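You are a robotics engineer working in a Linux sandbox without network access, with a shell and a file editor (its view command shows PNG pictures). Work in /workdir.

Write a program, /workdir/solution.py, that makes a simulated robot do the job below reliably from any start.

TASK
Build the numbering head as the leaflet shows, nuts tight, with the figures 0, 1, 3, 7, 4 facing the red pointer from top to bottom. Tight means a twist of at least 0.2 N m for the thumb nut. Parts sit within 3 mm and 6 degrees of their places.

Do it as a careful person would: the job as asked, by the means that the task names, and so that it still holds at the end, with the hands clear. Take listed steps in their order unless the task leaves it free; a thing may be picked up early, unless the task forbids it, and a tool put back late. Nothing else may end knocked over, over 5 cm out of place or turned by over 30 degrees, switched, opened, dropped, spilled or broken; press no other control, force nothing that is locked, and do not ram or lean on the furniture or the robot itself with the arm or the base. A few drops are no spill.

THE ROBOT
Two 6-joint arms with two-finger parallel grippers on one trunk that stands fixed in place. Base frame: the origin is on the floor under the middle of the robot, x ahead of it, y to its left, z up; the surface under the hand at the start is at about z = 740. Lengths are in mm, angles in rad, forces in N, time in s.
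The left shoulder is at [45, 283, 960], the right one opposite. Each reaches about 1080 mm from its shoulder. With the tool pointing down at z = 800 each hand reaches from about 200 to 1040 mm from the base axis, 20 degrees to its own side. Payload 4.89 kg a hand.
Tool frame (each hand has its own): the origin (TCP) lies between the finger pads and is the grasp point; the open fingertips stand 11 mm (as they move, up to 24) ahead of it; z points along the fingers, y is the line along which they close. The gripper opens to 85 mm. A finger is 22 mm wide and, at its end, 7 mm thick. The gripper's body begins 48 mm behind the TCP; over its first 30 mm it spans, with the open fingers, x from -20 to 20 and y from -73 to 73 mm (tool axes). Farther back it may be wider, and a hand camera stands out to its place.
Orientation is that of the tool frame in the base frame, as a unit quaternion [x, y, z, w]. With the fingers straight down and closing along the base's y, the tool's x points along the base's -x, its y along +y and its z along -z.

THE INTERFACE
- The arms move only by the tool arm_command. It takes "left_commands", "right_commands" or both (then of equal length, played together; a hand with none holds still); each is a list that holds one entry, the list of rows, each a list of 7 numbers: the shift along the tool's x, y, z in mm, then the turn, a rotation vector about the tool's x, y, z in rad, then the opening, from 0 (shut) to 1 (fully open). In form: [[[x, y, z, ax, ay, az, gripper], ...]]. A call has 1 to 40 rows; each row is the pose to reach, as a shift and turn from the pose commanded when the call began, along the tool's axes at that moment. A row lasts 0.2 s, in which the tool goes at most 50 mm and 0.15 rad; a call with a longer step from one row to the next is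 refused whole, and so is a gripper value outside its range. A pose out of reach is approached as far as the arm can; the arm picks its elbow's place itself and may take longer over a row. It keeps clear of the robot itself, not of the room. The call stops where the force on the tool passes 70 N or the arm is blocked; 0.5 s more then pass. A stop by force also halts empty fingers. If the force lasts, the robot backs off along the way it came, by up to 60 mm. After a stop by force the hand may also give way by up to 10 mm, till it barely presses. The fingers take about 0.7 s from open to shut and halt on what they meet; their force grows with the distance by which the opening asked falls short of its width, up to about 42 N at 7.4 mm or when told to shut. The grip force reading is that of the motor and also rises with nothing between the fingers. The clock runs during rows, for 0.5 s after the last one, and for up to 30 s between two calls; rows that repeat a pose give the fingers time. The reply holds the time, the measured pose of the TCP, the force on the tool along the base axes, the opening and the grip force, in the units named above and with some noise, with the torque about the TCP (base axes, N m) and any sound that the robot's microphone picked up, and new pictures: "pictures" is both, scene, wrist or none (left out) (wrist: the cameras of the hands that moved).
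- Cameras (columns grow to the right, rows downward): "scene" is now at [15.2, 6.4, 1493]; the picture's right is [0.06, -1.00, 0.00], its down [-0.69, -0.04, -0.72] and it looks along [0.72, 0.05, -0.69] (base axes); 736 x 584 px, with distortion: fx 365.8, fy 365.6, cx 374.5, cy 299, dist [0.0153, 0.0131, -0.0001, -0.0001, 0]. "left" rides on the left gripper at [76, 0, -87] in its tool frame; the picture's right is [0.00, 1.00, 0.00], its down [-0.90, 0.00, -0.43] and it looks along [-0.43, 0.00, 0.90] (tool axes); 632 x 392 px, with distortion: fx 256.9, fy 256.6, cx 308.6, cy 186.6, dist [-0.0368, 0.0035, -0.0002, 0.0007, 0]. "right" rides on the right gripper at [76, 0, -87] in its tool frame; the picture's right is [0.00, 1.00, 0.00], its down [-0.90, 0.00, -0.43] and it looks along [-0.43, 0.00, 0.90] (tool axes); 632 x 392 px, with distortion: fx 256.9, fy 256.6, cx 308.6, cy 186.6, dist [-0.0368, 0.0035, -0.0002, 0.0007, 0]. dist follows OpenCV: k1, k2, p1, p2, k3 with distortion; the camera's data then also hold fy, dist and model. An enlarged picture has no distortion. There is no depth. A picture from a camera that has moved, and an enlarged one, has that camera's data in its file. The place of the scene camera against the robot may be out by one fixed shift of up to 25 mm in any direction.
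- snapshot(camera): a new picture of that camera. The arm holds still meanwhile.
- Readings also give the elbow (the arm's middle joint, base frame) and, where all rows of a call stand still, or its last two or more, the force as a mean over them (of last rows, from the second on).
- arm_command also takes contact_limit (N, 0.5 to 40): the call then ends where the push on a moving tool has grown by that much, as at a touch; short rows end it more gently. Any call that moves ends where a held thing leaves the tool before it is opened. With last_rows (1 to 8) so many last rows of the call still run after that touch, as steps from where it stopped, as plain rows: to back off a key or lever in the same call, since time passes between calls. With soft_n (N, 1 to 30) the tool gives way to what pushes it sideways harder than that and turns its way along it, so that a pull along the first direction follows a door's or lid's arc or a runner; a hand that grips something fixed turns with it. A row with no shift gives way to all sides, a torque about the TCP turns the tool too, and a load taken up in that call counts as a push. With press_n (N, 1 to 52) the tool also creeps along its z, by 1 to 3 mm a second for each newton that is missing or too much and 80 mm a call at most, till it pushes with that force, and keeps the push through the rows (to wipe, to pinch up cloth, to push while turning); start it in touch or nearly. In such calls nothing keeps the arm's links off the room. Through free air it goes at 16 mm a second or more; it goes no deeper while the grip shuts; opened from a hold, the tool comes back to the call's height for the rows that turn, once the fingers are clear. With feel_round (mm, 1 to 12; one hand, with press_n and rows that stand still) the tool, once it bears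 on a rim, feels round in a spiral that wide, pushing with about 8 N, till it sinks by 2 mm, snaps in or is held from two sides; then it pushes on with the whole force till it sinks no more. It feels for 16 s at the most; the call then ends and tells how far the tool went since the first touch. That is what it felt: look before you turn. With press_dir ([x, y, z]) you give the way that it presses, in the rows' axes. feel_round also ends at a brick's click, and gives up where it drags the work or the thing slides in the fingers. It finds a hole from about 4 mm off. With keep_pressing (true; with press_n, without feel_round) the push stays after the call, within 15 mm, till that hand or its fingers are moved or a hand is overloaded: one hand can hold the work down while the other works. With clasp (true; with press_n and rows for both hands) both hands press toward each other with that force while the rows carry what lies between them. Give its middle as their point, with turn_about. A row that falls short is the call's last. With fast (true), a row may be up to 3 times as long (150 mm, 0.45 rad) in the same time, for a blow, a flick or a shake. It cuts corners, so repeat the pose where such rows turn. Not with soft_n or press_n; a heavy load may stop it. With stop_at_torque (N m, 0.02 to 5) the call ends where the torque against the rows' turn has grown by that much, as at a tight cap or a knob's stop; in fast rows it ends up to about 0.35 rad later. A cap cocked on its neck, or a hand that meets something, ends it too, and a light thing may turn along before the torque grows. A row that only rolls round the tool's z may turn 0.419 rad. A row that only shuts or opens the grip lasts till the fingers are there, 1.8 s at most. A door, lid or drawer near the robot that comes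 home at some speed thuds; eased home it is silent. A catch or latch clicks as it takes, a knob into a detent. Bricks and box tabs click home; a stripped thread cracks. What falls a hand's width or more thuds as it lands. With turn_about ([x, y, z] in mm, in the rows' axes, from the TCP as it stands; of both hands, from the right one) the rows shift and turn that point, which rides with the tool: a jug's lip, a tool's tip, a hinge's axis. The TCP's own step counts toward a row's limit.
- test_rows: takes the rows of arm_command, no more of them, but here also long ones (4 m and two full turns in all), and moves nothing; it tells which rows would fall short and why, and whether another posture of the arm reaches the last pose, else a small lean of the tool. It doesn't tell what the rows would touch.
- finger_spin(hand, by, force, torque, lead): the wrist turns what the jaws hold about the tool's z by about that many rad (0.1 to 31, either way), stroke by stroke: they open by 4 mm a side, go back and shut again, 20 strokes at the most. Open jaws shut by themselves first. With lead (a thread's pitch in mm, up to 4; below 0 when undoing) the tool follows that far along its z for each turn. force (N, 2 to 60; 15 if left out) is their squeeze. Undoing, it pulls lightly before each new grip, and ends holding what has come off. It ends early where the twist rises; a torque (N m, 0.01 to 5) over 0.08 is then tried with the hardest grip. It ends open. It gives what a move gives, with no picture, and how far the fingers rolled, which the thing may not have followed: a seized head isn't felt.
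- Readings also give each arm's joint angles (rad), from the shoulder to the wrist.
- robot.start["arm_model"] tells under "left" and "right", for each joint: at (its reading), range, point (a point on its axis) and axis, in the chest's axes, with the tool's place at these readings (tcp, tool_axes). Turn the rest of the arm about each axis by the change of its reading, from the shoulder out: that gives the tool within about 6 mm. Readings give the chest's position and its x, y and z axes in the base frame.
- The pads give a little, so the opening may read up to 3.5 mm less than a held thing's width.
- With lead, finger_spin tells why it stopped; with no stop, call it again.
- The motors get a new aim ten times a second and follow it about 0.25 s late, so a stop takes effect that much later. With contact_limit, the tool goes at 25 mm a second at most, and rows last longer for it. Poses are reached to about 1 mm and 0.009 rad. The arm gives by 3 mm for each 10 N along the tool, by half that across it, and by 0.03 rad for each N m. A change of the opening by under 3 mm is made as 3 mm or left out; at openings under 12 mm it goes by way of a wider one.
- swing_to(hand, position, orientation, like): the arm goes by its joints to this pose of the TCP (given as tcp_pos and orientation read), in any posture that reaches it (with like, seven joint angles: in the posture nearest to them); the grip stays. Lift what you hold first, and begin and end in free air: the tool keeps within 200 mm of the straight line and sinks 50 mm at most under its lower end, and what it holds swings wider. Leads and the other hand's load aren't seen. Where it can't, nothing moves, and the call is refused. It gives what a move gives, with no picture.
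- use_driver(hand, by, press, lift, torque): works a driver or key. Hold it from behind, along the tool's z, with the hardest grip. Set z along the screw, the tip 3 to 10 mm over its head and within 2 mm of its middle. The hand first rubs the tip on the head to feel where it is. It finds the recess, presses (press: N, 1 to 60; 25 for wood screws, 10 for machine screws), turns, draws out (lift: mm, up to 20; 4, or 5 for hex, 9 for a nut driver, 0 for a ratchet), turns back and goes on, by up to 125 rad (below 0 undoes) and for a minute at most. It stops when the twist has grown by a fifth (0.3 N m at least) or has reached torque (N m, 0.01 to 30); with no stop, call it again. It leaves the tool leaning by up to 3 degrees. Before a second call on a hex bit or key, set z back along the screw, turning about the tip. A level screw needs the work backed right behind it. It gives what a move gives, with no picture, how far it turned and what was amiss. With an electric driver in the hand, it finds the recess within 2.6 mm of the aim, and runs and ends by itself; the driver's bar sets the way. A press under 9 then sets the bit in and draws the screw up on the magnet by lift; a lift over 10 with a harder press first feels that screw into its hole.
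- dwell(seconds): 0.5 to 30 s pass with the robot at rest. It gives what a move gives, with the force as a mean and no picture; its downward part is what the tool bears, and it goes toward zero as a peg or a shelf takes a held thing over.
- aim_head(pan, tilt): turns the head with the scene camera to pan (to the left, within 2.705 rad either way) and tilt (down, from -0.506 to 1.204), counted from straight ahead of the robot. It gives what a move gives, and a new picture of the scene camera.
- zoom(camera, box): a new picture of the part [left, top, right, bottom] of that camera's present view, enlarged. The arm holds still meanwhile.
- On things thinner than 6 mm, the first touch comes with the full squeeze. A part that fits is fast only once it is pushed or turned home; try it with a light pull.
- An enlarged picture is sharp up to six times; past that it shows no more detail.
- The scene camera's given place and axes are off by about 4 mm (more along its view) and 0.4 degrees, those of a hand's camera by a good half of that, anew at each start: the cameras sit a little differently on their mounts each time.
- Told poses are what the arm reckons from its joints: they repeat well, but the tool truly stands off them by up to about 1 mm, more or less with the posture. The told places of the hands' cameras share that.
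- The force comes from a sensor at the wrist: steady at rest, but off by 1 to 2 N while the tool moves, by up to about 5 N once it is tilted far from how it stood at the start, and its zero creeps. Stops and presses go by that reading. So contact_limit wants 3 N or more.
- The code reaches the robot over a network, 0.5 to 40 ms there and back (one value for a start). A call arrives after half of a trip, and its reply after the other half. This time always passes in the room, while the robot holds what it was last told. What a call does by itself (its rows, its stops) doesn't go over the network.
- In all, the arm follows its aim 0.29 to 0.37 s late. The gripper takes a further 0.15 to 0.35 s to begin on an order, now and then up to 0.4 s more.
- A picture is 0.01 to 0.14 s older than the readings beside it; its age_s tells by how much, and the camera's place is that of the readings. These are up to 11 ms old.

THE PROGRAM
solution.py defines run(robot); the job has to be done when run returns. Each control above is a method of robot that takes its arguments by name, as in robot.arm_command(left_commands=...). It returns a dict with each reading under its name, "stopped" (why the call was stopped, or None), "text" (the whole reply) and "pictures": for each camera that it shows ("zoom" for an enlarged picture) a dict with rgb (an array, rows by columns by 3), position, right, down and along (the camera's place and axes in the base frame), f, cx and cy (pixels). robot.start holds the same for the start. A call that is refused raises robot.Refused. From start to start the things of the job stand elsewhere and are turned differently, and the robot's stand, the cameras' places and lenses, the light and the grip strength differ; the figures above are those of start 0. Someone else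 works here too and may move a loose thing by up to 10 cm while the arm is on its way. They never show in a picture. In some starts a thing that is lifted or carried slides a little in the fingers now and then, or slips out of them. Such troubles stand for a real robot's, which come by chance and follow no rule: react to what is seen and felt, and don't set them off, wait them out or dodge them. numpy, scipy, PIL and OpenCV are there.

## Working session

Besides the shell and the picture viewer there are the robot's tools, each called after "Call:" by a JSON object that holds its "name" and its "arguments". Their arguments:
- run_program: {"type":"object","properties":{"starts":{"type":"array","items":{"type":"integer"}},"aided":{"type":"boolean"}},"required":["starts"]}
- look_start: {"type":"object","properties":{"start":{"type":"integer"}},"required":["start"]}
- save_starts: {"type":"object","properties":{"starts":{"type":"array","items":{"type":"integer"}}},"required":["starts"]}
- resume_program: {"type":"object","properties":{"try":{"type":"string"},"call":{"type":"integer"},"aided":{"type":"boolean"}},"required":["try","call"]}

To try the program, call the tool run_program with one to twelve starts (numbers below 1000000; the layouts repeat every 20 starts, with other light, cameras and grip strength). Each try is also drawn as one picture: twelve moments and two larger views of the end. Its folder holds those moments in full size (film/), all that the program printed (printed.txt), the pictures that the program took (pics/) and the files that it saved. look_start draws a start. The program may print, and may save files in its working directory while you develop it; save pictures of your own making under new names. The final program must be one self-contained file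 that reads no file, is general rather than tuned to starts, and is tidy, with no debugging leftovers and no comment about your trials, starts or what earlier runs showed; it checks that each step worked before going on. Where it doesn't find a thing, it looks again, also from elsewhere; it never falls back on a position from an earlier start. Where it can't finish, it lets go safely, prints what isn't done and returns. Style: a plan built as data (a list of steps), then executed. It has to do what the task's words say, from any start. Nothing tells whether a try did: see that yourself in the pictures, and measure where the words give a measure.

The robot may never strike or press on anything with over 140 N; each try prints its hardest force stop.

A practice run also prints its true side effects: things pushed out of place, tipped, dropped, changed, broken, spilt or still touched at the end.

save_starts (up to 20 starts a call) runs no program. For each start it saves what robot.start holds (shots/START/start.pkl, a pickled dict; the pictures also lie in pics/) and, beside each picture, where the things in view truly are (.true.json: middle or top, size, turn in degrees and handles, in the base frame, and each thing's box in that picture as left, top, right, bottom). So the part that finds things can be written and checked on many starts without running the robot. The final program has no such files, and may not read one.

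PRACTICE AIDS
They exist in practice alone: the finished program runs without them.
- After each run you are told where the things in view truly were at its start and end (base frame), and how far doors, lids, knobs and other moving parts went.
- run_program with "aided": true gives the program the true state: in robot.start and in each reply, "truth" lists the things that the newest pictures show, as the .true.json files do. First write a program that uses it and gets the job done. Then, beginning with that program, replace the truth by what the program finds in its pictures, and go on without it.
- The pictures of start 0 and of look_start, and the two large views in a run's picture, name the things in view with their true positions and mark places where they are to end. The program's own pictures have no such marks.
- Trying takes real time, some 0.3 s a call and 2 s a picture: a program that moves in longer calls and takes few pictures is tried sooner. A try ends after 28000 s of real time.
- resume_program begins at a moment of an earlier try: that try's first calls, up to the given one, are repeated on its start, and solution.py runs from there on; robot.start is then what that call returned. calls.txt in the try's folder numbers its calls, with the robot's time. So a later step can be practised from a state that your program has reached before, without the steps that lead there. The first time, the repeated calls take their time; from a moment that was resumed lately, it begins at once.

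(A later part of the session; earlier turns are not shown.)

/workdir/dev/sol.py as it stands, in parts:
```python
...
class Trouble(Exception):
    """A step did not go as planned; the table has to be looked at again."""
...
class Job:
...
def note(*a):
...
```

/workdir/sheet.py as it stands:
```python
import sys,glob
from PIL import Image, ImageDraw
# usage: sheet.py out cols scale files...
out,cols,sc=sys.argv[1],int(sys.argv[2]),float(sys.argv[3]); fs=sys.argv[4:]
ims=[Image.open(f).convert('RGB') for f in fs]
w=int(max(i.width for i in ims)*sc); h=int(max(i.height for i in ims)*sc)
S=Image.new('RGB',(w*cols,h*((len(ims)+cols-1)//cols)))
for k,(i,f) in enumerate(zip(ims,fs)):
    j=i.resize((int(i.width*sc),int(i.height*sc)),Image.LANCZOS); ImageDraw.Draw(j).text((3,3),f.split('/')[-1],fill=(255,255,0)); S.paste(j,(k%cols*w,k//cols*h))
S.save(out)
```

Call:
{"name": "run_program", "arguments": {"starts": [65,66,67,68,69,70,71,72,73,74,75,76]}}

```text
start 65: the program ran to its end; ended at 904 s after 339 calls; force stops 0; side effects: none; picture: runs/044_start65/film.png
truly, at the start (base frame, mm): numbering head base middle [748.0, -114.0, 805.0], turned 4.0 degrees; spacer ring middle [687.0, -371.0, 758.0], turned -83.0 degrees; figure disc middle [873.0, -101.0, 746.0], turned -17.0 degrees; spacer ring middle [747.0, -364.0, 758.0], turned -83.0 degrees; figure disc middle [879.0, -8.0, 746.0], turned -95.0 degrees; spacer ring middle [807.0, -358.0, 758.0], turned -83.0 degrees; figure disc middle [808.0, 69.0, 746.0], turned -65.0 degrees; spacer ring middle [866.0, -351.0, 758.0], turned -83.0 degrees; figure disc middle [881.0, 208.0, 746.0], turned -77.0 degrees; spacer ring middle [926.0, -344.0, 758.0], turned -83.0 degrees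; figure disc middle [740.0, 242.0, 746.0], turned -46.0 degrees; distance sleeve middle [828.0, -260.0, 795.0], turned -99.0 degrees; top cheek middle [692.0, -242.0, 744.0], turned 143.0 degrees; thumb nut middle [870.0, -528.0, 747.0], turned -100.0 degrees; thumb nut middle [1018.0, -323.0, 747.0], turned -125.0 degrees; spacer board middle [807.0, -358.0, 748.0], turned -83.0 degrees
truly, at the end (base frame, mm): numbering head base middle [748.0, -114.0, 805.0], turned 4.0 degrees; spacer ring middle [749.0, -128.0, 760.0], turned -19.0 degrees; figure disc middle [749.0, -128.0, 805.0], turned -104.0 degrees; spacer ring middle [749.0, -128.0, 778.0], turned -38.0 degrees; figure disc middle [749.0, -128.0, 823.0], turned -31.0 degrees; spacer ring middle [749.0, -128.0, 796.0], turned -38.0 degrees; figure disc middle [749.0, -128.0, 787.0], turned 113.0 degrees; spacer ring middle [749.0, -128.0, 814.0], turned -39.0 degrees; figure disc middle [749.0, -128.0, 841.0], turned 4.0 degrees; spacer ring middle [749.0, -128.0, 832.0], turned -38.0 degrees; figure disc middle [749.0, -128.0, 769.0], turned -139.0 degrees; distance sleeve middle [744.0, -75.0, 803.0], turned -111.0 degrees; top cheek middle [747.0, -101.0, 851.0], turned -176.0 degrees; thumb nut middle [745.0, -74.0, 863.0], turned -116.0 degrees; thumb nut middle [749.0, -128.0, 862.0], turned -162.0 degrees
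The numbering head is built and both nuts are tight.

start 66: the program ran to its end; ended at 985 s after 375 calls; force stops 0; side effects: none; picture: runs/044_start66/film.png
truly, at the start (base frame, mm): numbering head base middle [760.0, -130.0, 805.0], turned 99.0 degrees; spacer ring middle [698.0, -271.0, 758.0], turned -89.0 degrees; figure disc middle [869.0, 34.0, 746.0], turned -90.0 degrees; spacer ring middle [758.0, -270.0, 758.0], turned -89.0 degrees; figure disc middle [785.0, 143.0, 746.0], turned -56.0 degrees; spacer ring middle [818.0, -270.0, 758.0], turned -89.0 degrees; figure disc middle [864.0, 282.0, 746.0], turned 116.0 degrees; spacer ring middle [878.0, -269.0, 758.0], turned -89.0 degrees; figure disc middle [711.0, 313.0, 746.0], turned -112.0 degrees; spacer ring middle [938.0, -268.0, 758.0], turned -89.0 degrees; figure disc middle [1016.0, 323.0, 746.0], turned -51.0 degrees; distance sleeve middle [878.0, -101.0, 795.0], turned -94.0 degrees; top cheek middle [769.0, 7.0, 744.0], turned -99.0 degrees; thumb nut middle [640.0, -340.0, 747.0], turned 74.0 degrees; thumb nut middle [801.0, -372.0, 747.0], turned 91.0 degrees; spacer board middle [818.0, -270.0, 748.0], turned -89.0 degrees
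truly, at the end (base frame, mm): numbering head base middle [760.0, -130.0, 805.0], turned 99.0 degrees; spacer ring middle [773.0, -128.0, 760.0], turned -92.0 degrees; figure disc middle [773.0, -128.0, 823.0], turned 63.0 degrees; spacer ring middle [774.0, -128.0, 778.0], turned -88.0 degrees; figure disc middle [773.0, -128.0, 787.0], turned -153.0 degrees; spacer ring middle [774.0, -128.0, 796.0], turned -89.0 degrees; figure disc middle [773.0, -128.0, 805.0], turned -9.0 degrees; spacer ring middle [773.0, -128.0, 814.0], turned -90.0 degrees; figure disc middle [773.0, -128.0, 769.0], turned -45.0 degrees; spacer ring middle [773.0, -128.0, 832.0], turned -91.0 degrees; figure disc middle [774.0, -128.0, 841.0], turned 99.0 degrees; distance sleeve middle [720.0, -137.0, 803.0], turned -106.0 degrees; top cheek middle [747.0, -132.0, 851.0], turned -81.0 degrees; thumb nut middle [720.0, -137.0, 863.0], turned 69.0 degrees; thumb nut middle [773.0, -128.0, 862.0], turned 47.0 degrees
put on the disc with figure 0: the figure disc slipped out of the fingers
The numbering head is built and both nuts are tight.

start 67: the program ran to its end; ended at 950 s after 347 calls; force stops 0; side effects: none; picture: runs/044_start67/film.png
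truly, at the start (base frame, mm): numbering head base middle [821.0, 110.0, 805.0], turned -21.0 degrees; spacer ring middle [774.0, -212.0, 758.0], turned -84.0 degrees; figure disc middle [742.0, 400.0, 746.0], turned 162.0 degrees; spacer ring middle [833.0, -206.0, 758.0], turned -84.0 degrees; figure disc middle [874.0, 404.0, 746.0], turned -93.0 degrees; spacer ring middle [893.0, -200.0, 758.0], turned -84.0 degrees; figure disc middle [812.0, 523.0, 746.0], turned -117.0 degrees; spacer ring middle [953.0, -194.0, 758.0], turned -84.0 degrees; figure disc middle [854.0, 261.0, 746.0], turned -42.0 degrees; spacer ring middle [1012.0, -188.0, 758.0], turned -84.0 degrees; figure disc middle [668.0, 149.0, 746.0], turned 152.0 degrees; distance sleeve middle [874.0, -13.0, 795.0], turned -89.0 degrees; top cheek middle [786.0, -33.0, 744.0], turned 61.0 degrees; thumb nut middle [890.0, -342.0, 747.0], turned 27.0 degrees; thumb nut middle [805.0, -122.0, 747.0], turned 5.0 degrees; spacer board middle [893.0, -200.0, 748.0], turned -84.0 degrees
truly, at the end (base frame, mm): numbering head base middle [821.0, 110.0, 805.0], turned -20.0 degrees; spacer ring middle [815.0, 97.0, 760.0], turned -60.0 degrees; figure disc middle [816.0, 97.0, 787.0], turned 91.0 degrees; spacer ring middle [816.0, 97.0, 778.0], turned -60.0 degrees; figure disc middle [816.0, 97.0, 841.0], turned -20.0 degrees; spacer ring middle [815.0, 97.0, 796.0], turned -78.0 degrees; figure disc middle [816.0, 97.0, 805.0], turned -127.0 degrees; figure disc middle [816.0, 97.0, 823.0], turned -56.0 degrees; figure disc middle [816.0, 97.0, 769.0], turned -163.0 degrees; distance sleeve middle [835.0, 147.0, 803.0], turned -95.0 degrees; top cheek middle [825.0, 122.0, 851.0], turned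 -20.0 degrees; thumb nut middle [816.0, 97.0, 862.0], turned -61.0 degrees; thumb nut middle [835.0, 147.0, 863.0], turned -16.0 degrees
put on the disc with figure 4: the figure disc isn't where it was
The numbering head is built and both nuts are tight.

start 68: the program ran to its end; ended at 919 s after 334 calls; force stops 0; side effects: none; picture: runs/044_start68/film.png
truly, at the start (base frame, mm): numbering head base middle [807.0, 50.0, 805.0], turned -79.0 degrees; spacer ring middle [791.0, -223.0, 758.0], turned -87.0 degrees; figure disc middle [715.0, 316.0, 746.0], turned -132.0 degrees; spacer ring middle [851.0, -220.0, 758.0], turned -87.0 degrees; figure disc middle [667.0, 50.0, 746.0], turned 121.0 degrees; spacer ring middle [911.0, -217.0, 758.0], turned -87.0 degrees; figure disc middle [764.0, 191.0, 746.0], turned 160.0 degrees; spacer ring middle [971.0, -213.0, 758.0], turned -87.0 degrees; figure disc middle [772.0, 401.0, 746.0], turned -126.0 degrees; spacer ring middle [1031.0, -210.0, 758.0], turned -87.0 degrees; figure disc middle [630.0, 323.0, 746.0], turned -161.0 degrees; distance sleeve middle [827.0, -108.0, 795.0], turned -70.0 degrees; top cheek middle [668.0, -149.0, 744.0], turned -58.0 degrees; thumb nut middle [725.0, -81.0, 747.0], turned -154.0 degrees; thumb nut middle [718.0, -290.0, 747.0], turned 37.0 degrees; leaflet middle [1038.0, 50.0, 873.0], turned -90.0 degrees
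truly, at the end (base frame, mm): numbering head base middle [808.0, 50.0, 805.0], turned -79.0 degrees; spacer ring middle [794.0, 48.0, 760.0], turned -88.0 degrees; figure disc middle [794.0, 47.0, 805.0], turned 174.0 degrees; spacer ring middle [794.0, 48.0, 778.0], turned -88.0 degrees; figure disc middle [794.0, 48.0, 787.0], turned 28.0 degrees; spacer ring middle [794.0, 48.0, 796.0], turned -87.0 degrees; figure disc middle [794.0, 47.0, 823.0], turned -115.0 degrees; spacer ring middle [794.0, 48.0, 814.0], turned -83.0 degrees; figure disc middle [794.0, 47.0, 841.0], turned -79.0 degrees; figure disc middle [794.0, 48.0, 769.0], turned 137.0 degrees; distance sleeve middle [847.0, 58.0, 803.0], turned -69.0 degrees; top cheek middle [820.0, 53.0, 851.0], turned -79.0 degrees; thumb nut middle [794.0, 48.0, 862.0], turned 113.0 degrees; thumb nut middle [847.0, 58.0, 863.0], turned -4.0 degrees
The numbering head is built and both nuts are tight.

start 69: the program ran to its end; ended at 965 s after 347 calls; force stops 0; side effects: none; picture: runs/044_start69/film.png
truly, at the start (base frame, mm): numbering head base middle [698.0, 75.0, 805.0], turned 95.0 degrees; spacer ring middle [769.0, -140.0, 758.0], turned -88.0 degrees; figure disc middle [906.0, 135.0, 746.0], turned 107.0 degrees; spacer ring middle [829.0, -139.0, 758.0], turned -88.0 degrees; figure disc middle [671.0, 205.0, 746.0], turned 147.0 degrees; spacer ring middle [889.0, -137.0, 758.0], turned -88.0 degrees; figure disc middle [738.0, 306.0, 746.0], turned -10.0 degrees; spacer ring middle [949.0, -135.0, 758.0], turned -88.0 degrees; figure disc middle [797.0, 183.0, 746.0], turned 108.0 degrees; spacer ring middle [1009.0, -133.0, 758.0], turned -88.0 degrees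; figure disc middle [791.0, 550.0, 746.0], turned 127.0 degrees; distance sleeve middle [857.0, -34.0, 795.0], turned -98.0 degrees; top cheek middle [755.0, -27.0, 744.0], turned 92.0 degrees; thumb nut middle [784.0, -318.0, 747.0], turned 25.0 degrees; thumb nut middle [674.0, -268.0, 747.0], turned 68.0 degrees
truly, at the end (base frame, mm): numbering head base middle [698.0, 75.0, 805.0], turned 94.0 degrees; spacer ring middle [712.0, 76.0, 760.0], turned -87.0 degrees; figure disc middle [712.0, 77.0, 841.0], turned 95.0 degrees; spacer ring middle [712.0, 77.0, 778.0], turned -91.0 degrees; figure disc middle [712.0, 76.0, 769.0], turned -49.0 degrees; spacer ring middle [712.0, 77.0, 796.0], turned -87.0 degrees; figure disc middle [712.0, 76.0, 787.0], turned -157.0 degrees; spacer ring middle [712.0, 77.0, 814.0], turned -88.0 degrees; figure disc middle [712.0, 77.0, 823.0], turned 59.0 degrees; spacer ring middle [712.0, 77.0, 832.0], turned -46.0 degrees; figure disc middle [712.0, 77.0, 805.0], turned -13.0 degrees; distance sleeve middle [658.0, 72.0, 803.0], turned -101.0 degrees; top cheek middle [685.0, 74.0, 851.0], turned 95.0 degrees; thumb nut middle [712.0, 76.0, 862.0], turned -47.0 degrees; thumb nut middle [658.0, 72.0, 863.0], turned 62.0 degrees
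The numbering head is built and both nuts are tight.

start 70: the program ran to its end; ended at 1092 s after 411 calls; force stops 0; side effects: none; picture: runs/044_start70/film.png
truly, at the start (base frame, mm): numbering head base middle [733.0, 27.0, 805.0], turned 90.0 degrees; spacer ring middle [749.0, -223.0, 758.0], turned -79.0 degrees; figure disc middle [793.0, 284.0, 746.0], turned 57.0 degrees; spacer ring middle [808.0, -211.0, 758.0], turned -79.0 degrees; figure disc middle [861.0, 409.0, 746.0], turned 25.0 degrees; spacer ring middle [867.0, -200.0, 758.0], turned -79.0 degrees; figure disc middle [953.0, 411.0, 746.0], turned -75.0 degrees; spacer ring middle [925.0, -188.0, 758.0], turned -79.0 degrees; figure disc middle [878.0, 492.0, 746.0], turned -84.0 degrees; spacer ring middle [984.0, -177.0, 758.0], turned -79.0 degrees; figure disc middle [717.0, 189.0, 746.0], turned 119.0 degrees; distance sleeve middle [895.0, -25.0, 795.0], turned -79.0 degrees; top cheek middle [868.0, 192.0, 744.0], turned 41.0 degrees; thumb nut middle [1027.0, -306.0, 747.0], turned 50.0 degrees; thumb nut middle [719.0, -86.0, 747.0], turned -155.0 degrees; spacer board middle [867.0, -200.0, 748.0], turned -79.0 degrees
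truly, at the end (base frame, mm): numbering head base middle [733.0, 27.0, 805.0], turned 89.0 degrees; figure disc middle [747.0, 27.0, 841.0], turned 90.0 degrees; spacer ring middle [747.0, 27.0, 778.0], turned -80.0 degrees; figure disc middle [747.0, 27.0, 787.0], turned -163.0 degrees; spacer ring middle [747.0, 27.0, 796.0], turned -91.0 degrees; figure disc middle [747.0, 27.0, 823.0], turned 54.0 degrees; spacer ring middle [747.0, 27.0, 814.0], turned -94.0 degrees; figure disc middle [747.0, 27.0, 805.0], turned -19.0 degrees; spacer ring middle [747.0, 27.0, 832.0], turned -79.0 degrees; figure disc middle [747.0, 27.0, 769.0], turned -54.0 degrees; distance sleeve middle [693.0, 28.0, 803.0], turned -82.0 degrees; top cheek middle [719.0, 28.0, 851.0], turned 90.0 degrees; thumb nut middle [747.0, 27.0, 862.0], turned 3.0 degrees; thumb nut middle [693.0, 28.0, 863.0], turned -166.0 degrees
put on the disc with figure 7: the figure disc slipped out of the fingers
put on the disc with figure 7: the figure disc slipped out of the fingers
put on the disc with figure 7: the figure disc isn't where it was
put on the top cheek: the top cheek slipped out of the fingers
The numbering head is built and both nuts are tight.

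start 71: the program ran to its end; ended at 908 s after 347 calls; force stops 0; side effects: none; picture: runs/044_start71/film.png
truly, at the start (base frame, mm): numbering head base middle [804.0, 45.0, 805.0], turned 88.0 degrees; spacer ring middle [770.0, -184.0, 758.0], turned -90.0 degrees; figure disc middle [721.0, 401.0, 746.0], turned -49.0 degrees; spacer ring middle [830.0, -185.0, 758.0], turned -90.0 degrees; figure disc middle [766.0, 178.0, 746.0], turned 105.0 degrees; spacer ring middle [890.0, -185.0, 758.0], turned -90.0 degrees; figure disc middle [917.0, 189.0, 746.0], turned 80.0 degrees; spacer ring middle [950.0, -185.0, 758.0], turned -90.0 degrees; figure disc middle [836.0, 259.0, 746.0], turned 150.0 degrees; spacer ring middle [1010.0, -186.0, 758.0], turned -90.0 degrees; figure disc middle [836.0, 450.0, 746.0], turned -97.0 degrees; distance sleeve middle [921.0, -34.0, 795.0], turned -82.0 degrees; top cheek middle [891.0, -117.0, 744.0], turned 92.0 degrees; thumb nut middle [734.0, -107.0, 747.0], turned -142.0 degrees; thumb nut middle [1026.0, -366.0, 747.0], turned 33.0 degrees
truly, at the end (base frame, mm): numbering head base middle [804.0, 46.0, 805.0], turned 88.0 degrees; spacer ring middle [817.0, 45.0, 760.0], turned -87.0 degrees; figure disc middle [817.0, 45.0, 769.0], turned -56.0 degrees; spacer ring middle [818.0, 45.0, 778.0], turned -90.0 degrees; figure disc middle [817.0, 45.0, 787.0], turned -164.0 degrees; spacer ring middle [818.0, 45.0, 796.0], turned -89.0 degrees; figure disc middle [817.0, 45.0, 841.0], turned 88.0 degrees; figure disc middle [817.0, 45.0, 823.0], turned 52.0 degrees; figure disc middle [817.0, 45.0, 805.0], turned -20.0 degrees; distance sleeve middle [764.0, 47.0, 803.0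], turned -75.0 degrees; top cheek middle [791.0, 46.0, 851.0], turned 88.0 degrees; thumb nut middle [764.0, 47.0, 863.0], turned -155.0 degrees; thumb nut middle [818.0, 45.0, 862.0], turned -5.0 degrees
The numbering head is built and both nuts are tight.

start 72: the program ran to its end; ended at 913 s after 338 calls; force stops 0; side effects: none; picture: runs/044_start72/film.png
truly, at the start (base frame, mm): numbering head base middle [789.0, 65.0, 805.0], turned -7.0 degrees; spacer ring middle [645.0, -190.0, 758.0], turned -90.0 degrees; figure disc middle [728.0, 296.0, 746.0], turned 29.0 degrees; spacer ring middle [705.0, -189.0, 758.0], turned -90.0 degrees; figure disc middle [667.0, 517.0, 746.0], turned 82.0 degrees; spacer ring middle [765.0, -189.0, 758.0], turned -90.0 degrees; figure disc middle [862.0, 321.0, 746.0], turned 100.0 degrees; spacer ring middle [825.0, -189.0, 758.0], turned -90.0 degrees; figure disc middle [783.0, 186.0, 746.0], turned -39.0 degrees; spacer ring middle [885.0, -189.0, 758.0], turned -90.0 degrees; figure disc middle [814.0, 552.0, 746.0], turned -15.0 degrees; distance sleeve middle [756.0, -104.0, 795.0], turned -65.0 degrees; top cheek middle [679.0, 88.0, 744.0], turned -156.0 degrees; thumb nut middle [790.0, -326.0, 747.0], turned -4.0 degrees; thumb nut middle [1062.0, -199.0, 747.0], turned -152.0 degrees; spacer board middle [765.0, -189.0, 748.0], turned -90.0 degrees
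truly, at the end (base frame, mm): numbering head base middle [789.0, 65.0, 805.0], turned -7.0 degrees; spacer ring middle [787.0, 51.0, 760.0], turned -132.0 degrees; figure disc middle [787.0, 52.0, 787.0], turned 101.0 degrees; spacer ring middle [787.0, 51.0, 778.0], turned -31.0 degrees; figure disc middle [788.0, 52.0, 769.0], turned -152.0 degrees; spacer ring middle [787.0, 52.0, 796.0], turned -134.0 degrees; figure disc middle [787.0, 52.0, 841.0], turned -7.0 degrees; spacer ring middle [787.0, 52.0, 814.0], turned -35.0 degrees; figure disc middle [787.0, 51.0, 805.0], turned -115.0 degrees; spacer ring middle [787.0, 52.0, 832.0], turned -48.0 degrees; figure disc middle [788.0, 52.0, 823.0], turned -43.0 degrees; distance sleeve middle [793.0, 105.0, 803.0], turned -61.0 degrees; top cheek middle [791.0, 79.0, 851.0], turned 173.0 degrees; thumb nut middle [794.0, 105.0, 863.0], turned -18.0 degrees; thumb nut middle [787.0, 52.0, 862.0], turned 159.0 degrees
The numbering head is built and both nuts are tight.

start 73: the program ran to its end; ended at 968 s after 363 calls; force stops 0; side effects: none; picture: runs/044_start73/film.png
truly, at the start (base frame, mm): numbering head base middle [817.0, 73.0, 805.0], turned 108.0 degrees; spacer ring middle [745.0, -235.0, 758.0], turned -104.0 degrees; figure disc middle [690.0, 43.0, 746.0], turned 150.0 degrees; spacer ring middle [803.0, -249.0, 758.0], turned -104.0 degrees; figure disc middle [732.0, 425.0, 746.0], turned -26.0 degrees; spacer ring middle [861.0, -264.0, 758.0], turned -104.0 degrees; figure disc middle [887.0, 279.0, 746.0], turned -17.0 degrees; spacer ring middle [919.0, -279.0, 758.0], turned -104.0 degrees; figure disc middle [740.0, 211.0, 746.0], turned 28.0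 degrees; spacer ring middle [977.0, -293.0, 758.0], turned -104.0 degrees; figure disc middle [895.0, 420.0, 746.0], turned 84.0 degrees; distance sleeve middle [901.0, -129.0, 795.0], turned -82.0 degrees; top cheek middle [828.0, -76.0, 744.0], turned 17.0 degrees; thumb nut middle [1086.0, -189.0, 747.0], turned -170.0 degrees; thumb nut middle [746.0, -109.0, 747.0], turned -156.0 degrees
truly, at the end (base frame, mm): numbering head base middle [817.0, 73.0, 805.0], turned 108.0 degrees; spacer ring middle [830.0, 77.0, 760.0], turned -105.0 degrees; figure disc middle [830.0, 77.0, 769.0], turned -36.0 degrees; spacer ring middle [830.0, 77.0, 778.0], turned -105.0 degrees; figure disc middle [830.0, 77.0, 787.0], turned -143.0 degrees; spacer ring middle [830.0, 77.0, 796.0], turned -104.0 degrees; figure disc middle [830.0, 77.0, 823.0], turned 73.0 degrees; spacer ring middle [830.0, 78.0, 814.0], turned -97.0 degrees; figure disc middle [830.0, 77.0, 805.0], turned 1.0 degrees; spacer ring middle [830.0, 78.0, 832.0], turned -104.0 degrees; figure disc middle [830.0, 77.0, 841.0], turned 109.0 degrees; distance sleeve middle [779.0, 60.0, 803.0], turned -67.0 degrees; top cheek middle [805.0, 69.0, 851.0], turned 109.0 degrees; thumb nut middle [830.0, 77.0, 862.0], turned 127.0 degrees; thumb nut middle [779.0, 60.0, 863.0], turned -166.0 degrees
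put on the disc with figure 7: the figure disc isn't where it was
The numbering head is built and both nuts are tight.

start 74: the program ran to its end; ended at 2747 s after 702 calls; force stops 0; side effects: nh cheek on the floor; picture: runs/044_start74/film.png
truly, at the start (base frame, mm): numbering head base middle [741.0, 33.0, 805.0], turned 122.0 degrees; spacer ring middle [806.0, -134.0, 758.0], turned -91.0 degrees; figure disc middle [667.0, 213.0, 746.0], turned 42.0 degrees; spacer ring middle [866.0, -135.0, 758.0], turned -91.0 degrees; figure disc middle [698.0, 296.0, 746.0], turned 29.0 degrees; spacer ring middle [926.0, -136.0, 758.0], turned -91.0 degrees; figure disc middle [864.0, 227.0, 746.0], turned -25.0 degrees; spacer ring middle [985.0, -137.0, 758.0], turned -91.0 degrees; figure disc middle [778.0, 249.0, 746.0], turned -171.0 degrees; spacer ring middle [1045.0, -138.0, 758.0], turned -91.0 degrees; figure disc middle [685.0, 599.0, 746.0], turned -45.0 degrees; distance sleeve middle [885.0, -14.0, 795.0], turned -95.0 degrees; top cheek middle [843.0, -282.0, 744.0], turned 21.0 degrees; thumb nut middle [902.0, 64.0, 747.0], turned -23.0 degrees; thumb nut middle [599.0, -59.0, 747.0], turned 4.0 degrees; peg stand middle [885.0, -14.0, 755.0], turned -95.0 degrees
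truly, at the end (base frame, mm): numbering head base middle [741.0, 33.0, 805.0], turned 122.0 degrees; spacer ring middle [753.0, 41.0, 760.0], turned -93.0 degrees; figure disc middle [753.0, 40.0, 769.0], turned -23.0 degrees; spacer ring middle [753.0, 40.0, 778.0], turned -91.0 degrees; figure disc middle [753.0, 40.0, 805.0], turned 13.0 degrees; figure disc middle [754.0, 40.0, 841.0], turned 122.0 degrees; figure disc middle [753.0, 41.0, 823.0], turned 86.0 degrees; figure disc middle [753.0, 40.0, 787.0], turned -131.0 degrees; distance sleeve middle [707.0, 12.0, 803.0], turned -84.0 degrees; top cheek middle [-211.0, -503.0, 4.0], turned 11.0 degrees; thumb nut middle [902.0, 64.0, 747.0], turned -23.0 degrees; thumb nut middle [599.0, -59.0, 747.0], turned 4.0 degrees
put on the top cheek: the top cheek isn't where it was
put on the top cheek: no top cheek is found
put on the top cheek: no top cheek is found
put on the top cheek: no top cheek is found
put on the top cheek: no top cheek is found
put on the top cheek: no top cheek is found
put on the top cheek: no top cheek is found
Not done: put on the top cheek; put on the rear nut; tighten the rear nut; put on the front nut; tighten the front nut

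start 75: the program ran to its end; ended at 858 s after 324 calls; force stops 0; side effects: none; picture: runs/044_start75/film.png
truly, at the start (base frame, mm): numbering head base middle [738.0, -63.0, 805.0], turned 112.0 degrees; spacer ring middle [740.0, -344.0, 758.0], turned -96.0 degrees; figure disc middle [872.0, -30.0, 746.0], turned -158.0 degrees; spacer ring middle [800.0, -350.0, 758.0], turned -96.0 degrees; figure disc middle [744.0, 105.0, 746.0], turned -116.0 degrees; spacer ring middle [860.0, -356.0, 758.0], turned -96.0 degrees; figure disc middle [852.0, 378.0, 746.0], turned 174.0 degrees; spacer ring middle [919.0, -362.0, 758.0], turned -96.0 degrees; figure disc middle [836.0, 177.0, 746.0], turned 38.0 degrees; spacer ring middle [979.0, -368.0, 758.0], turned -96.0 degrees; figure disc middle [708.0, 229.0, 746.0], turned 168.0 degrees; distance sleeve middle [883.0, -161.0, 795.0], turned -62.0 degrees; top cheek middle [667.0, -349.0, 744.0], turned 178.0 degrees; thumb nut middle [1085.0, -389.0, 747.0], turned 30.0 degrees; thumb nut middle [786.0, -218.0, 747.0], turned -90.0 degrees; spacer board middle [860.0, -356.0, 748.0], turned -96.0 degrees
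truly, at the end (base frame, mm): numbering head base middle [738.0, -63.0, 805.0], turned 112.0 degrees; spacer ring middle [751.0, -58.0, 760.0], turned -104.0 degrees; figure disc middle [751.0, -58.0, 841.0], turned 112.0 degrees; spacer ring middle [751.0, -58.0, 778.0], turned -96.0 degrees; figure disc middle [751.0, -58.0, 787.0], turned -139.0 degrees; spacer ring middle [751.0, -58.0, 796.0], turned -96.0 degrees; figure disc middle [751.0, -58.0, 823.0], turned 76.0 degrees; spacer ring middle [751.0, -58.0, 814.0], turned -95.0 degrees; figure disc middle [751.0, -58.0, 805.0], turned 4.0 degrees; spacer ring middle [751.0, -58.0, 832.0], turned -96.0 degrees; figure disc middle [751.0, -58.0, 769.0], turned -32.0 degrees; distance sleeve middle [701.0, -77.0, 803.0], turned -66.0 degrees; top cheek middle [727.0, -68.0, 851.0], turned -68.0 degrees; thumb nut middle [751.0, -58.0, 862.0], turned -15.0 degrees; thumb nut middle [701.0, -78.0, 863.0], turned -105.0 degrees
The numbering head is built and both nuts are tight.

start 76: the program ran to its end; ended at 867 s after 326 calls; force stops 0; side effects: none; picture: runs/044_start76/film.png
truly, at the start (base frame, mm): numbering head base middle [844.0, -29.0, 805.0], turned -143.0 degrees; spacer ring middle [694.0, -281.0, 758.0], turned -86.0 degrees; figure disc middle [665.0, 277.0, 746.0], turned -20.0 degrees; spacer ring middle [754.0, -278.0, 758.0], turned -86.0 degrees; figure disc middle [647.0, 193.0, 746.0], turned 179.0 degrees; spacer ring middle [813.0, -274.0, 758.0], turned -86.0 degrees; figure disc middle [681.0, -94.0, 746.0], turned 107.0 degrees; spacer ring middle [873.0, -270.0, 758.0], turned -86.0 degrees; figure disc middle [837.0, 158.0, 746.0], turned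 -94.0 degrees; spacer ring middle [933.0, -266.0, 758.0], turned -86.0 degrees; figure disc middle [843.0, 288.0, 746.0], turned 101.0 degrees; distance sleeve middle [766.0, -182.0, 795.0], turned -103.0 degrees; top cheek middle [721.0, 67.0, 744.0], turned 17.0 degrees; thumb nut middle [607.0, -248.0, 747.0], turned -122.0 degrees; thumb nut middle [1013.0, -254.0, 747.0], turned -171.0 degrees; spacer board middle [813.0, -274.0, 748.0], turned -86.0 degrees
truly, at the end (base frame, mm): numbering head base middle [844.0, -29.0, 805.0], turned -143.0 degrees; spacer ring middle [836.0, -17.0, 760.0], turned -106.0 degrees; figure disc middle [835.0, -18.0, 787.0], turned -35.0 degrees; spacer ring middle [836.0, -18.0, 778.0], turned -109.0 degrees; figure disc middle [836.0, -18.0, 769.0], turned 73.0 degrees; spacer ring middle [836.0, -18.0, 796.0], turned -109.0 degrees; figure disc middle [836.0, -18.0, 805.0], turned 109.0 degrees; spacer ring middle [836.0, -18.0, 814.0], turned -97.0 degrees; figure disc middle [836.0, -18.0, 823.0], turned -179.0 degrees; figure disc middle [836.0, -18.0, 841.0], turned -143.0 degrees; distance sleeve middle [868.0, -61.0, 803.0], turned -103.0 degrees; top cheek middle [852.0, -40.0, 851.0], turned 37.0 degrees; thumb nut middle [868.0, -61.0, 863.0], turned -133.0 degrees; thumb nut middle [836.0, -18.0, 862.0], turned 144.0 degrees
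The numbering head is built and both nuts are tight.
```

```bash
cd /workdir; cp solution.py /tmp/final_044.py; cp solution.py runs/final_044.py; ls runs/044_start74 runs/044_start74/film; ls runs/044_start74/pics | wc -l; sed -n 225,275p runs/044_start74/calls.txt | cut -c1-260; cat runs/044_start74/printed.txt
```

```text
runs/044_start74:
calls.txt
film
film.png
pics
printed.txt
solution.py

runs/044_start74/film:
00_0s.png
01_63s.png
02_115s.png
03_192s.png
04_306s.png
05_482s.png
06_812s.png
07_1086s.png
08_1408s.png
09_1765s.png
10_2197s.png
11_2747s.png
620
225 434.7 s arm_command
226 435.7 s arm_command
227 438.2 s arm_command
228 439.6 s arm_command
229 440.9 s arm_command
230 440.9 s zoom
231 441.1 s zoom
232 443.0 s arm_command
233 445.2 s arm_command
234 445.3 s zoom
235 447.0 s arm_command
236 447.1 s zoom
237 449.9 s arm_command
238 451.9 s arm_command
239 453.2 s arm_command
240 457.3 s arm_command
241 457.4 s zoom
242 457.5 s zoom
243 459.1 s arm_command
244 460.3 s arm_command
245 464.6 s arm_command
246 466.1 s arm_command
247 467.3 s arm_command
248 467.4 s zoom
249 467.6 s zoom
250 467.7 s zoom
251 467.9 s zoom
252 469.6 s arm_command
253 475.3 s arm_command
254 481.0 s arm_command
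255 482.4 s arm_command
256 482.5 s zoom
257 484.6 s arm_command
258 487.4 s arm_command
259 488.7 s arm_command
260 494.5 s arm_command
261 495.8 s arm_command
262 497.6 s arm_command
263 499.5 s arm_command
264 499.5 s zoom
265 502.0 s arm_command
266 504.0 s arm_command
267 505.6 s arm_command
268 511.4 s arm_command
269 512.7 s arm_command
270 514.7 s arm_command
271 516.5 s arm_command
272 516.6 s zoom
273 519.0 s arm_command
274 521.1 s arm_command
275 522.5 s arm_command
put on the top cheek: the top cheek isn't where it was
put on the top cheek: no top cheek is found
put on the top cheek: no top cheek is found
put on the top cheek: no top cheek is found
put on the top cheek: no top cheek is found
put on the top cheek: no top cheek is found
put on the top cheek: no top cheek is found
Not done: put on the top cheek; put on the rear nut; tighten the rear nut; put on the front nut; tighten the front nut
```

View /workdir/runs/044_start74/film.png

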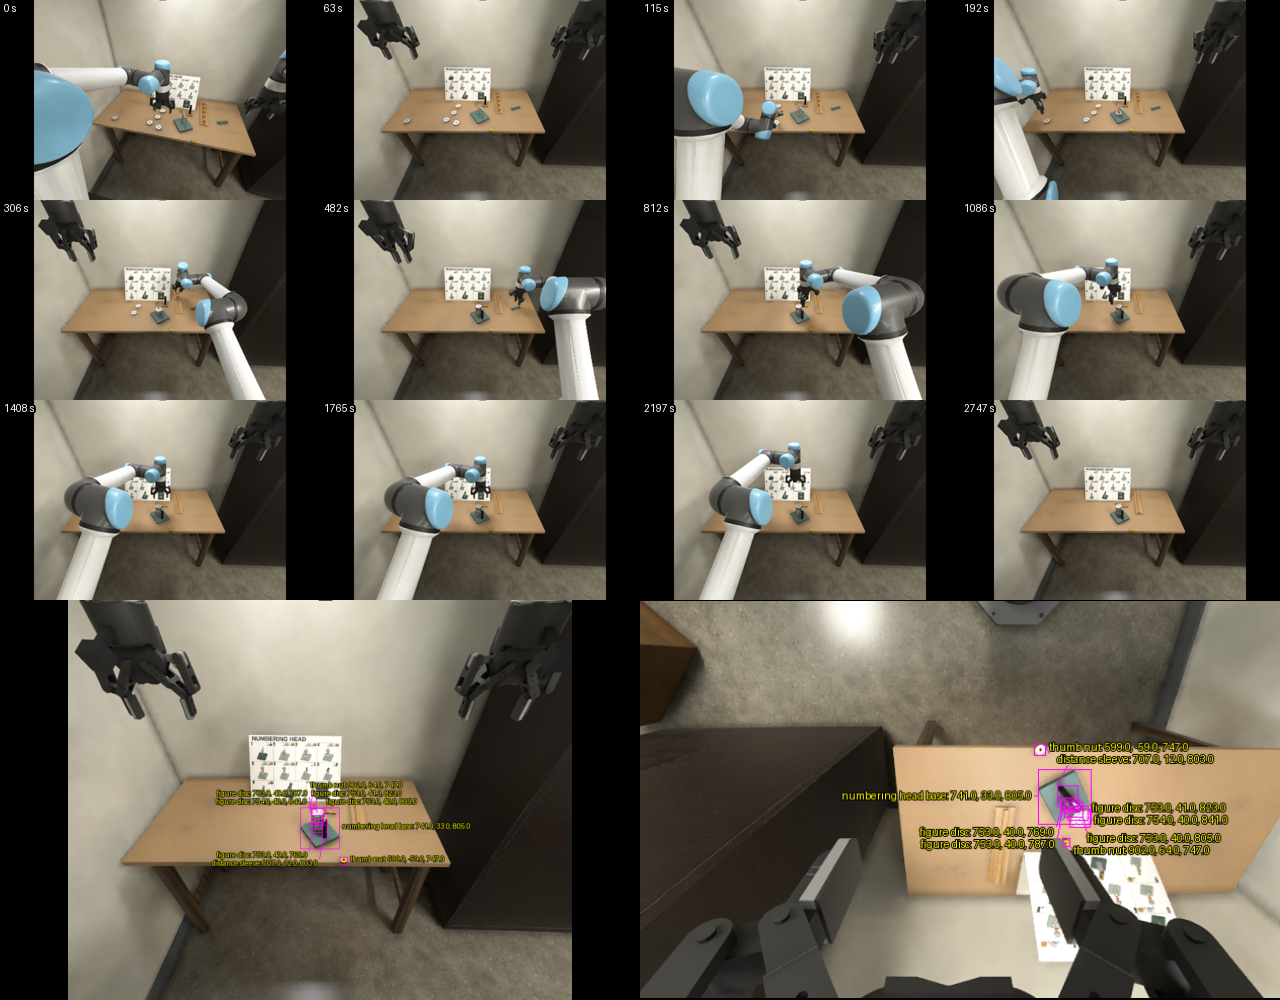

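```bash
cd /workdir && sed -n 275,312p runs/044_start74/calls.txt | tr '\n' ';'; ls runs/044_start74/pics | grep png | sed -n '88,112p' | tr '\n' ' '
```

```text
275 522.5 s arm_command;276 528.4 s arm_command;277 529.6 s arm_command;278 531.5 s arm_command;279 533.3 s arm_command;280 533.4 s zoom;281 536.2 s arm_command;282 538.3 s arm_command;283 539.6 s arm_command;284 545.4 s arm_command;285 546.7 s arm_command;286 548.5 s arm_command;287 550.4 s arm_command;288 550.4 s zoom;289 553.1 s arm_command;290 555.1 s arm_command;291 556.5 s arm_command;292 562.3 s arm_command;293 563.6 s arm_command;294 565.4 s arm_command;295 567.3 s arm_command;296 567.3 s zoom;297 569.8 s arm_command;298 571.8 s arm_command;299 573.2 s arm_command;300 579.1 s arm_command;301 580.3 s arm_command;302 582.4 s arm_command;303 584.2 s arm_command;304 584.2 s zoom;305 600.4 s arm_command;306 600.4 s zoom;307 600.5 s zoom;308 600.6 s zoom;309 601.3 s zoom;310 604.7 s arm_command;311 610.2 s arm_command;312 610.2 s zoom;295_zoom.png 303_zoom.png 312_zoom.png 320_zoom.png 329_zoom.png 337_zoom.png 346_zoom.png 349_zoom.png 350_zoom.png 351_zoom.png 352_zoom.png 355_zoom.png 356_zoom.png 357_zoom.png 359_zoom.png 360_zoom.png 361_zoom.png 362_zoom.png 363_zoom.png 365_zoom.png 366_zoom.png 367_zoom.png 368_zoom.png 370_zoom.png 375_zoom.png 
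```

```bash
cd /workdir && ls runs/044_start74/pics | grep png | sed -n '76,96p' | tr '\n' ' '; python3 sheet.py /tmp/s74.png 4 0.5 $(ls runs/044_start74/pics/*.png | sed -n '82,97p')
```

```text
260_zoom.png 261_zoom.png 267_zoom.png 268_zoom.png 271_zoom.png 273_zoom.png 279_zoom.png 280_zoom.png 286_zoom.png 287_zoom.png 288_zoom.png 289_zoom.png 295_zoom.png 303_zoom.png 312_zoom.png 320_zoom.png 329_zoom.png 337_zoom.png 346_zoom.png 349_zoom.png 350_zoom.png 
```

View /tmp/s74.png

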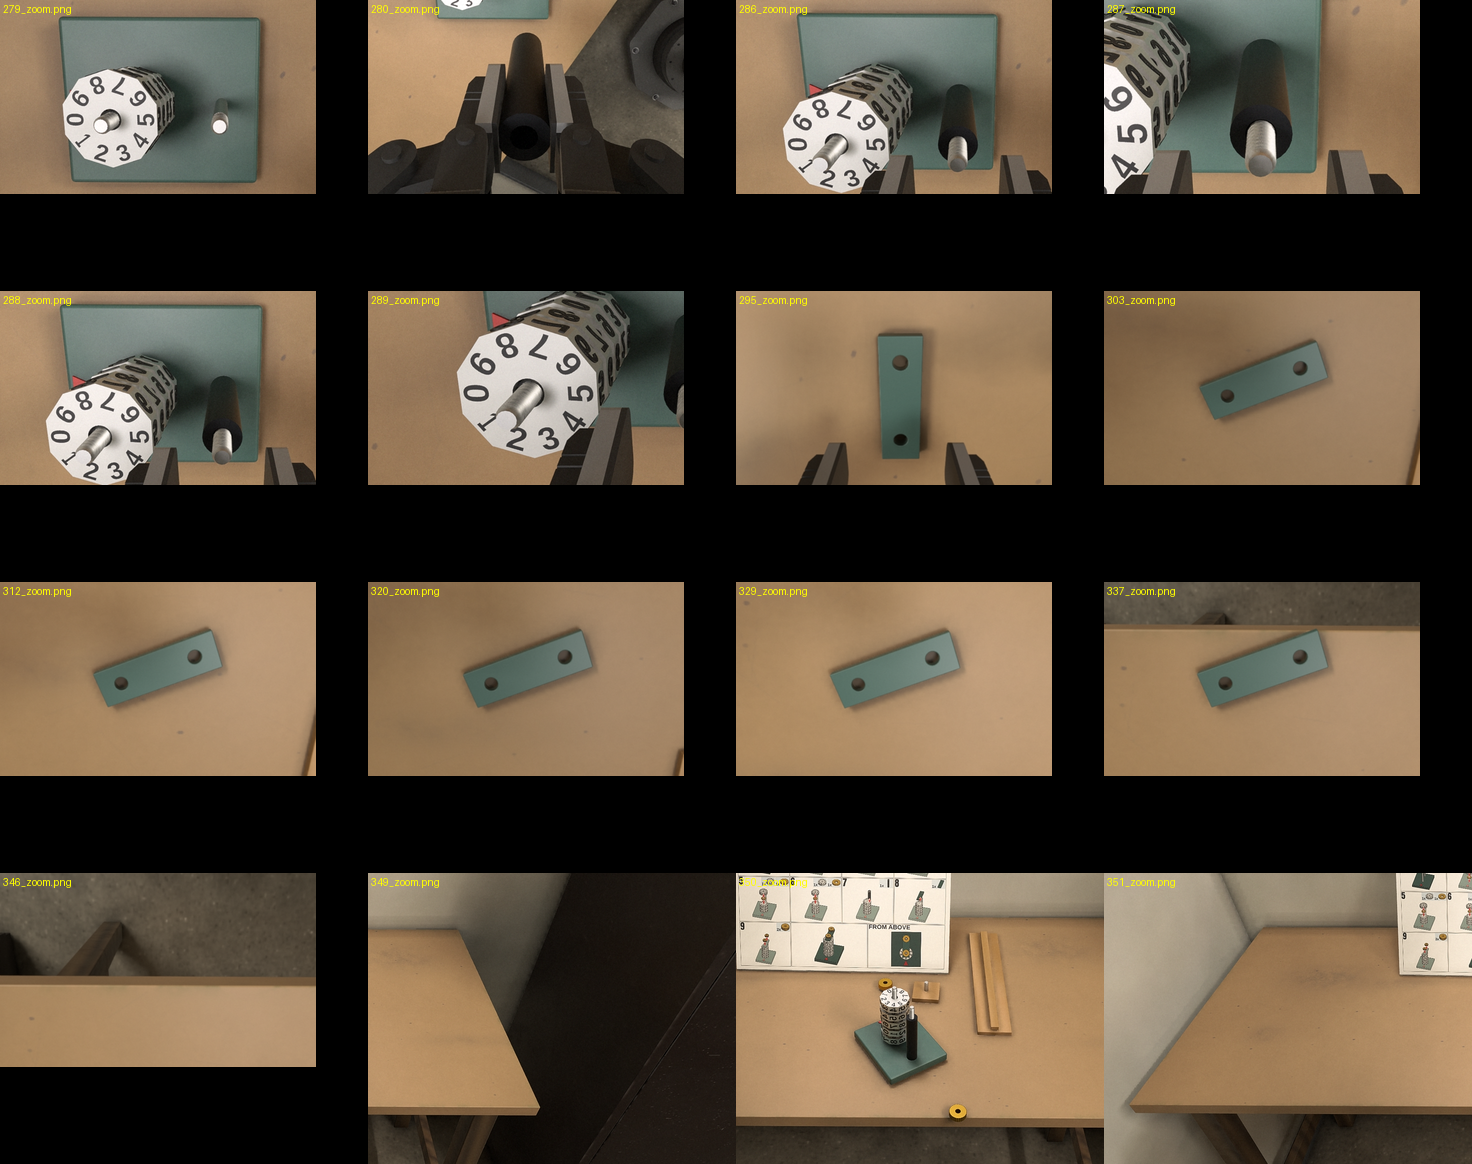

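```bash
cd /workdir && cat > /tmp/dump_tail.py <<'E'

ATTEMPTS = 1
def _do(self, part):
    import pickle
    b = self.bench
    f = lambda t: t and (t.shape.name, t.centre, t.axes)
    pickle.dump(dict(part=f(part), loose=[f(t) for t in b.loose], base=f(b.base), board=f(b.board), stand=f(b.stand), leaflet=f(b.leaflet), table=b.table, eyes=[a.eye for a in b.arms], bounds=[a.bound for a in b.arms], readings={k: v for k, v in b.controls.readings.items() if k != 'pictures'}), open('state.pkl', 'wb'))
    note('DUMP', part, *b.loose)
    raise Trouble('dumped')
Job.draw_out = _do
E
cat dev/sol.py /tmp/dump_tail.py > solution.py
```

```text
(no output)
```

Call:
{"name": "run_program", "arguments": {"starts": [74]}}

```text
start 74: the program ran to its end; ended at 930 s after 338 calls; force stops 0; side effects: none; picture: runs/045_start74/film.png
truly, at the start (base frame, mm): numbering head base middle [741.0, 33.0, 805.0], turned 122.0 degrees; spacer ring middle [806.0, -134.0, 758.0], turned -91.0 degrees; figure disc middle [667.0, 213.0, 746.0], turned 42.0 degrees; spacer ring middle [866.0, -135.0, 758.0], turned -91.0 degrees; figure disc middle [698.0, 296.0, 746.0], turned 29.0 degrees; spacer ring middle [926.0, -136.0, 758.0], turned -91.0 degrees; figure disc middle [864.0, 227.0, 746.0], turned -25.0 degrees; spacer ring middle [985.0, -137.0, 758.0], turned -91.0 degrees; figure disc middle [778.0, 249.0, 746.0], turned -171.0 degrees; spacer ring middle [1045.0, -138.0, 758.0], turned -91.0 degrees; figure disc middle [685.0, 599.0, 746.0], turned -45.0 degrees; distance sleeve middle [885.0, -14.0, 795.0], turned -95.0 degrees; top cheek middle [843.0, -282.0, 744.0], turned 21.0 degrees; thumb nut middle [902.0, 64.0, 747.0], turned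 -23.0 degrees; thumb nut middle [599.0, -59.0, 747.0], turned 4.0 degrees; peg stand middle [885.0, -14.0, 755.0], turned -95.0 degrees
truly, at the end (base frame, mm): numbering head base middle [741.0, 33.0, 805.0], turned 121.0 degrees; spacer ring middle [753.0, 41.0, 760.0], turned -103.0 degrees; figure disc middle [753.0, 40.0, 769.0], turned -23.0 degrees; spacer ring middle [753.0, 41.0, 778.0], turned -91.0 degrees; figure disc middle [753.0, 40.0, 805.0], turned 14.0 degrees; figure disc middle [753.0, 41.0, 841.0], turned 122.0 degrees; figure disc middle [753.0, 41.0, 823.0], turned 85.0 degrees; figure disc middle [753.0, 41.0, 787.0], turned -128.0 degrees; distance sleeve middle [707.0, 12.0, 803.0], turned -86.0 degrees; top cheek middle [730.0, 26.0, 851.0], turned 122.0 degrees; thumb nut middle [753.0, 40.0, 862.0], turned -90.0 degrees; thumb nut middle [707.0, 12.0, 863.0], turned -6.0 degrees
The numbering head is built and both nuts are tight.
```

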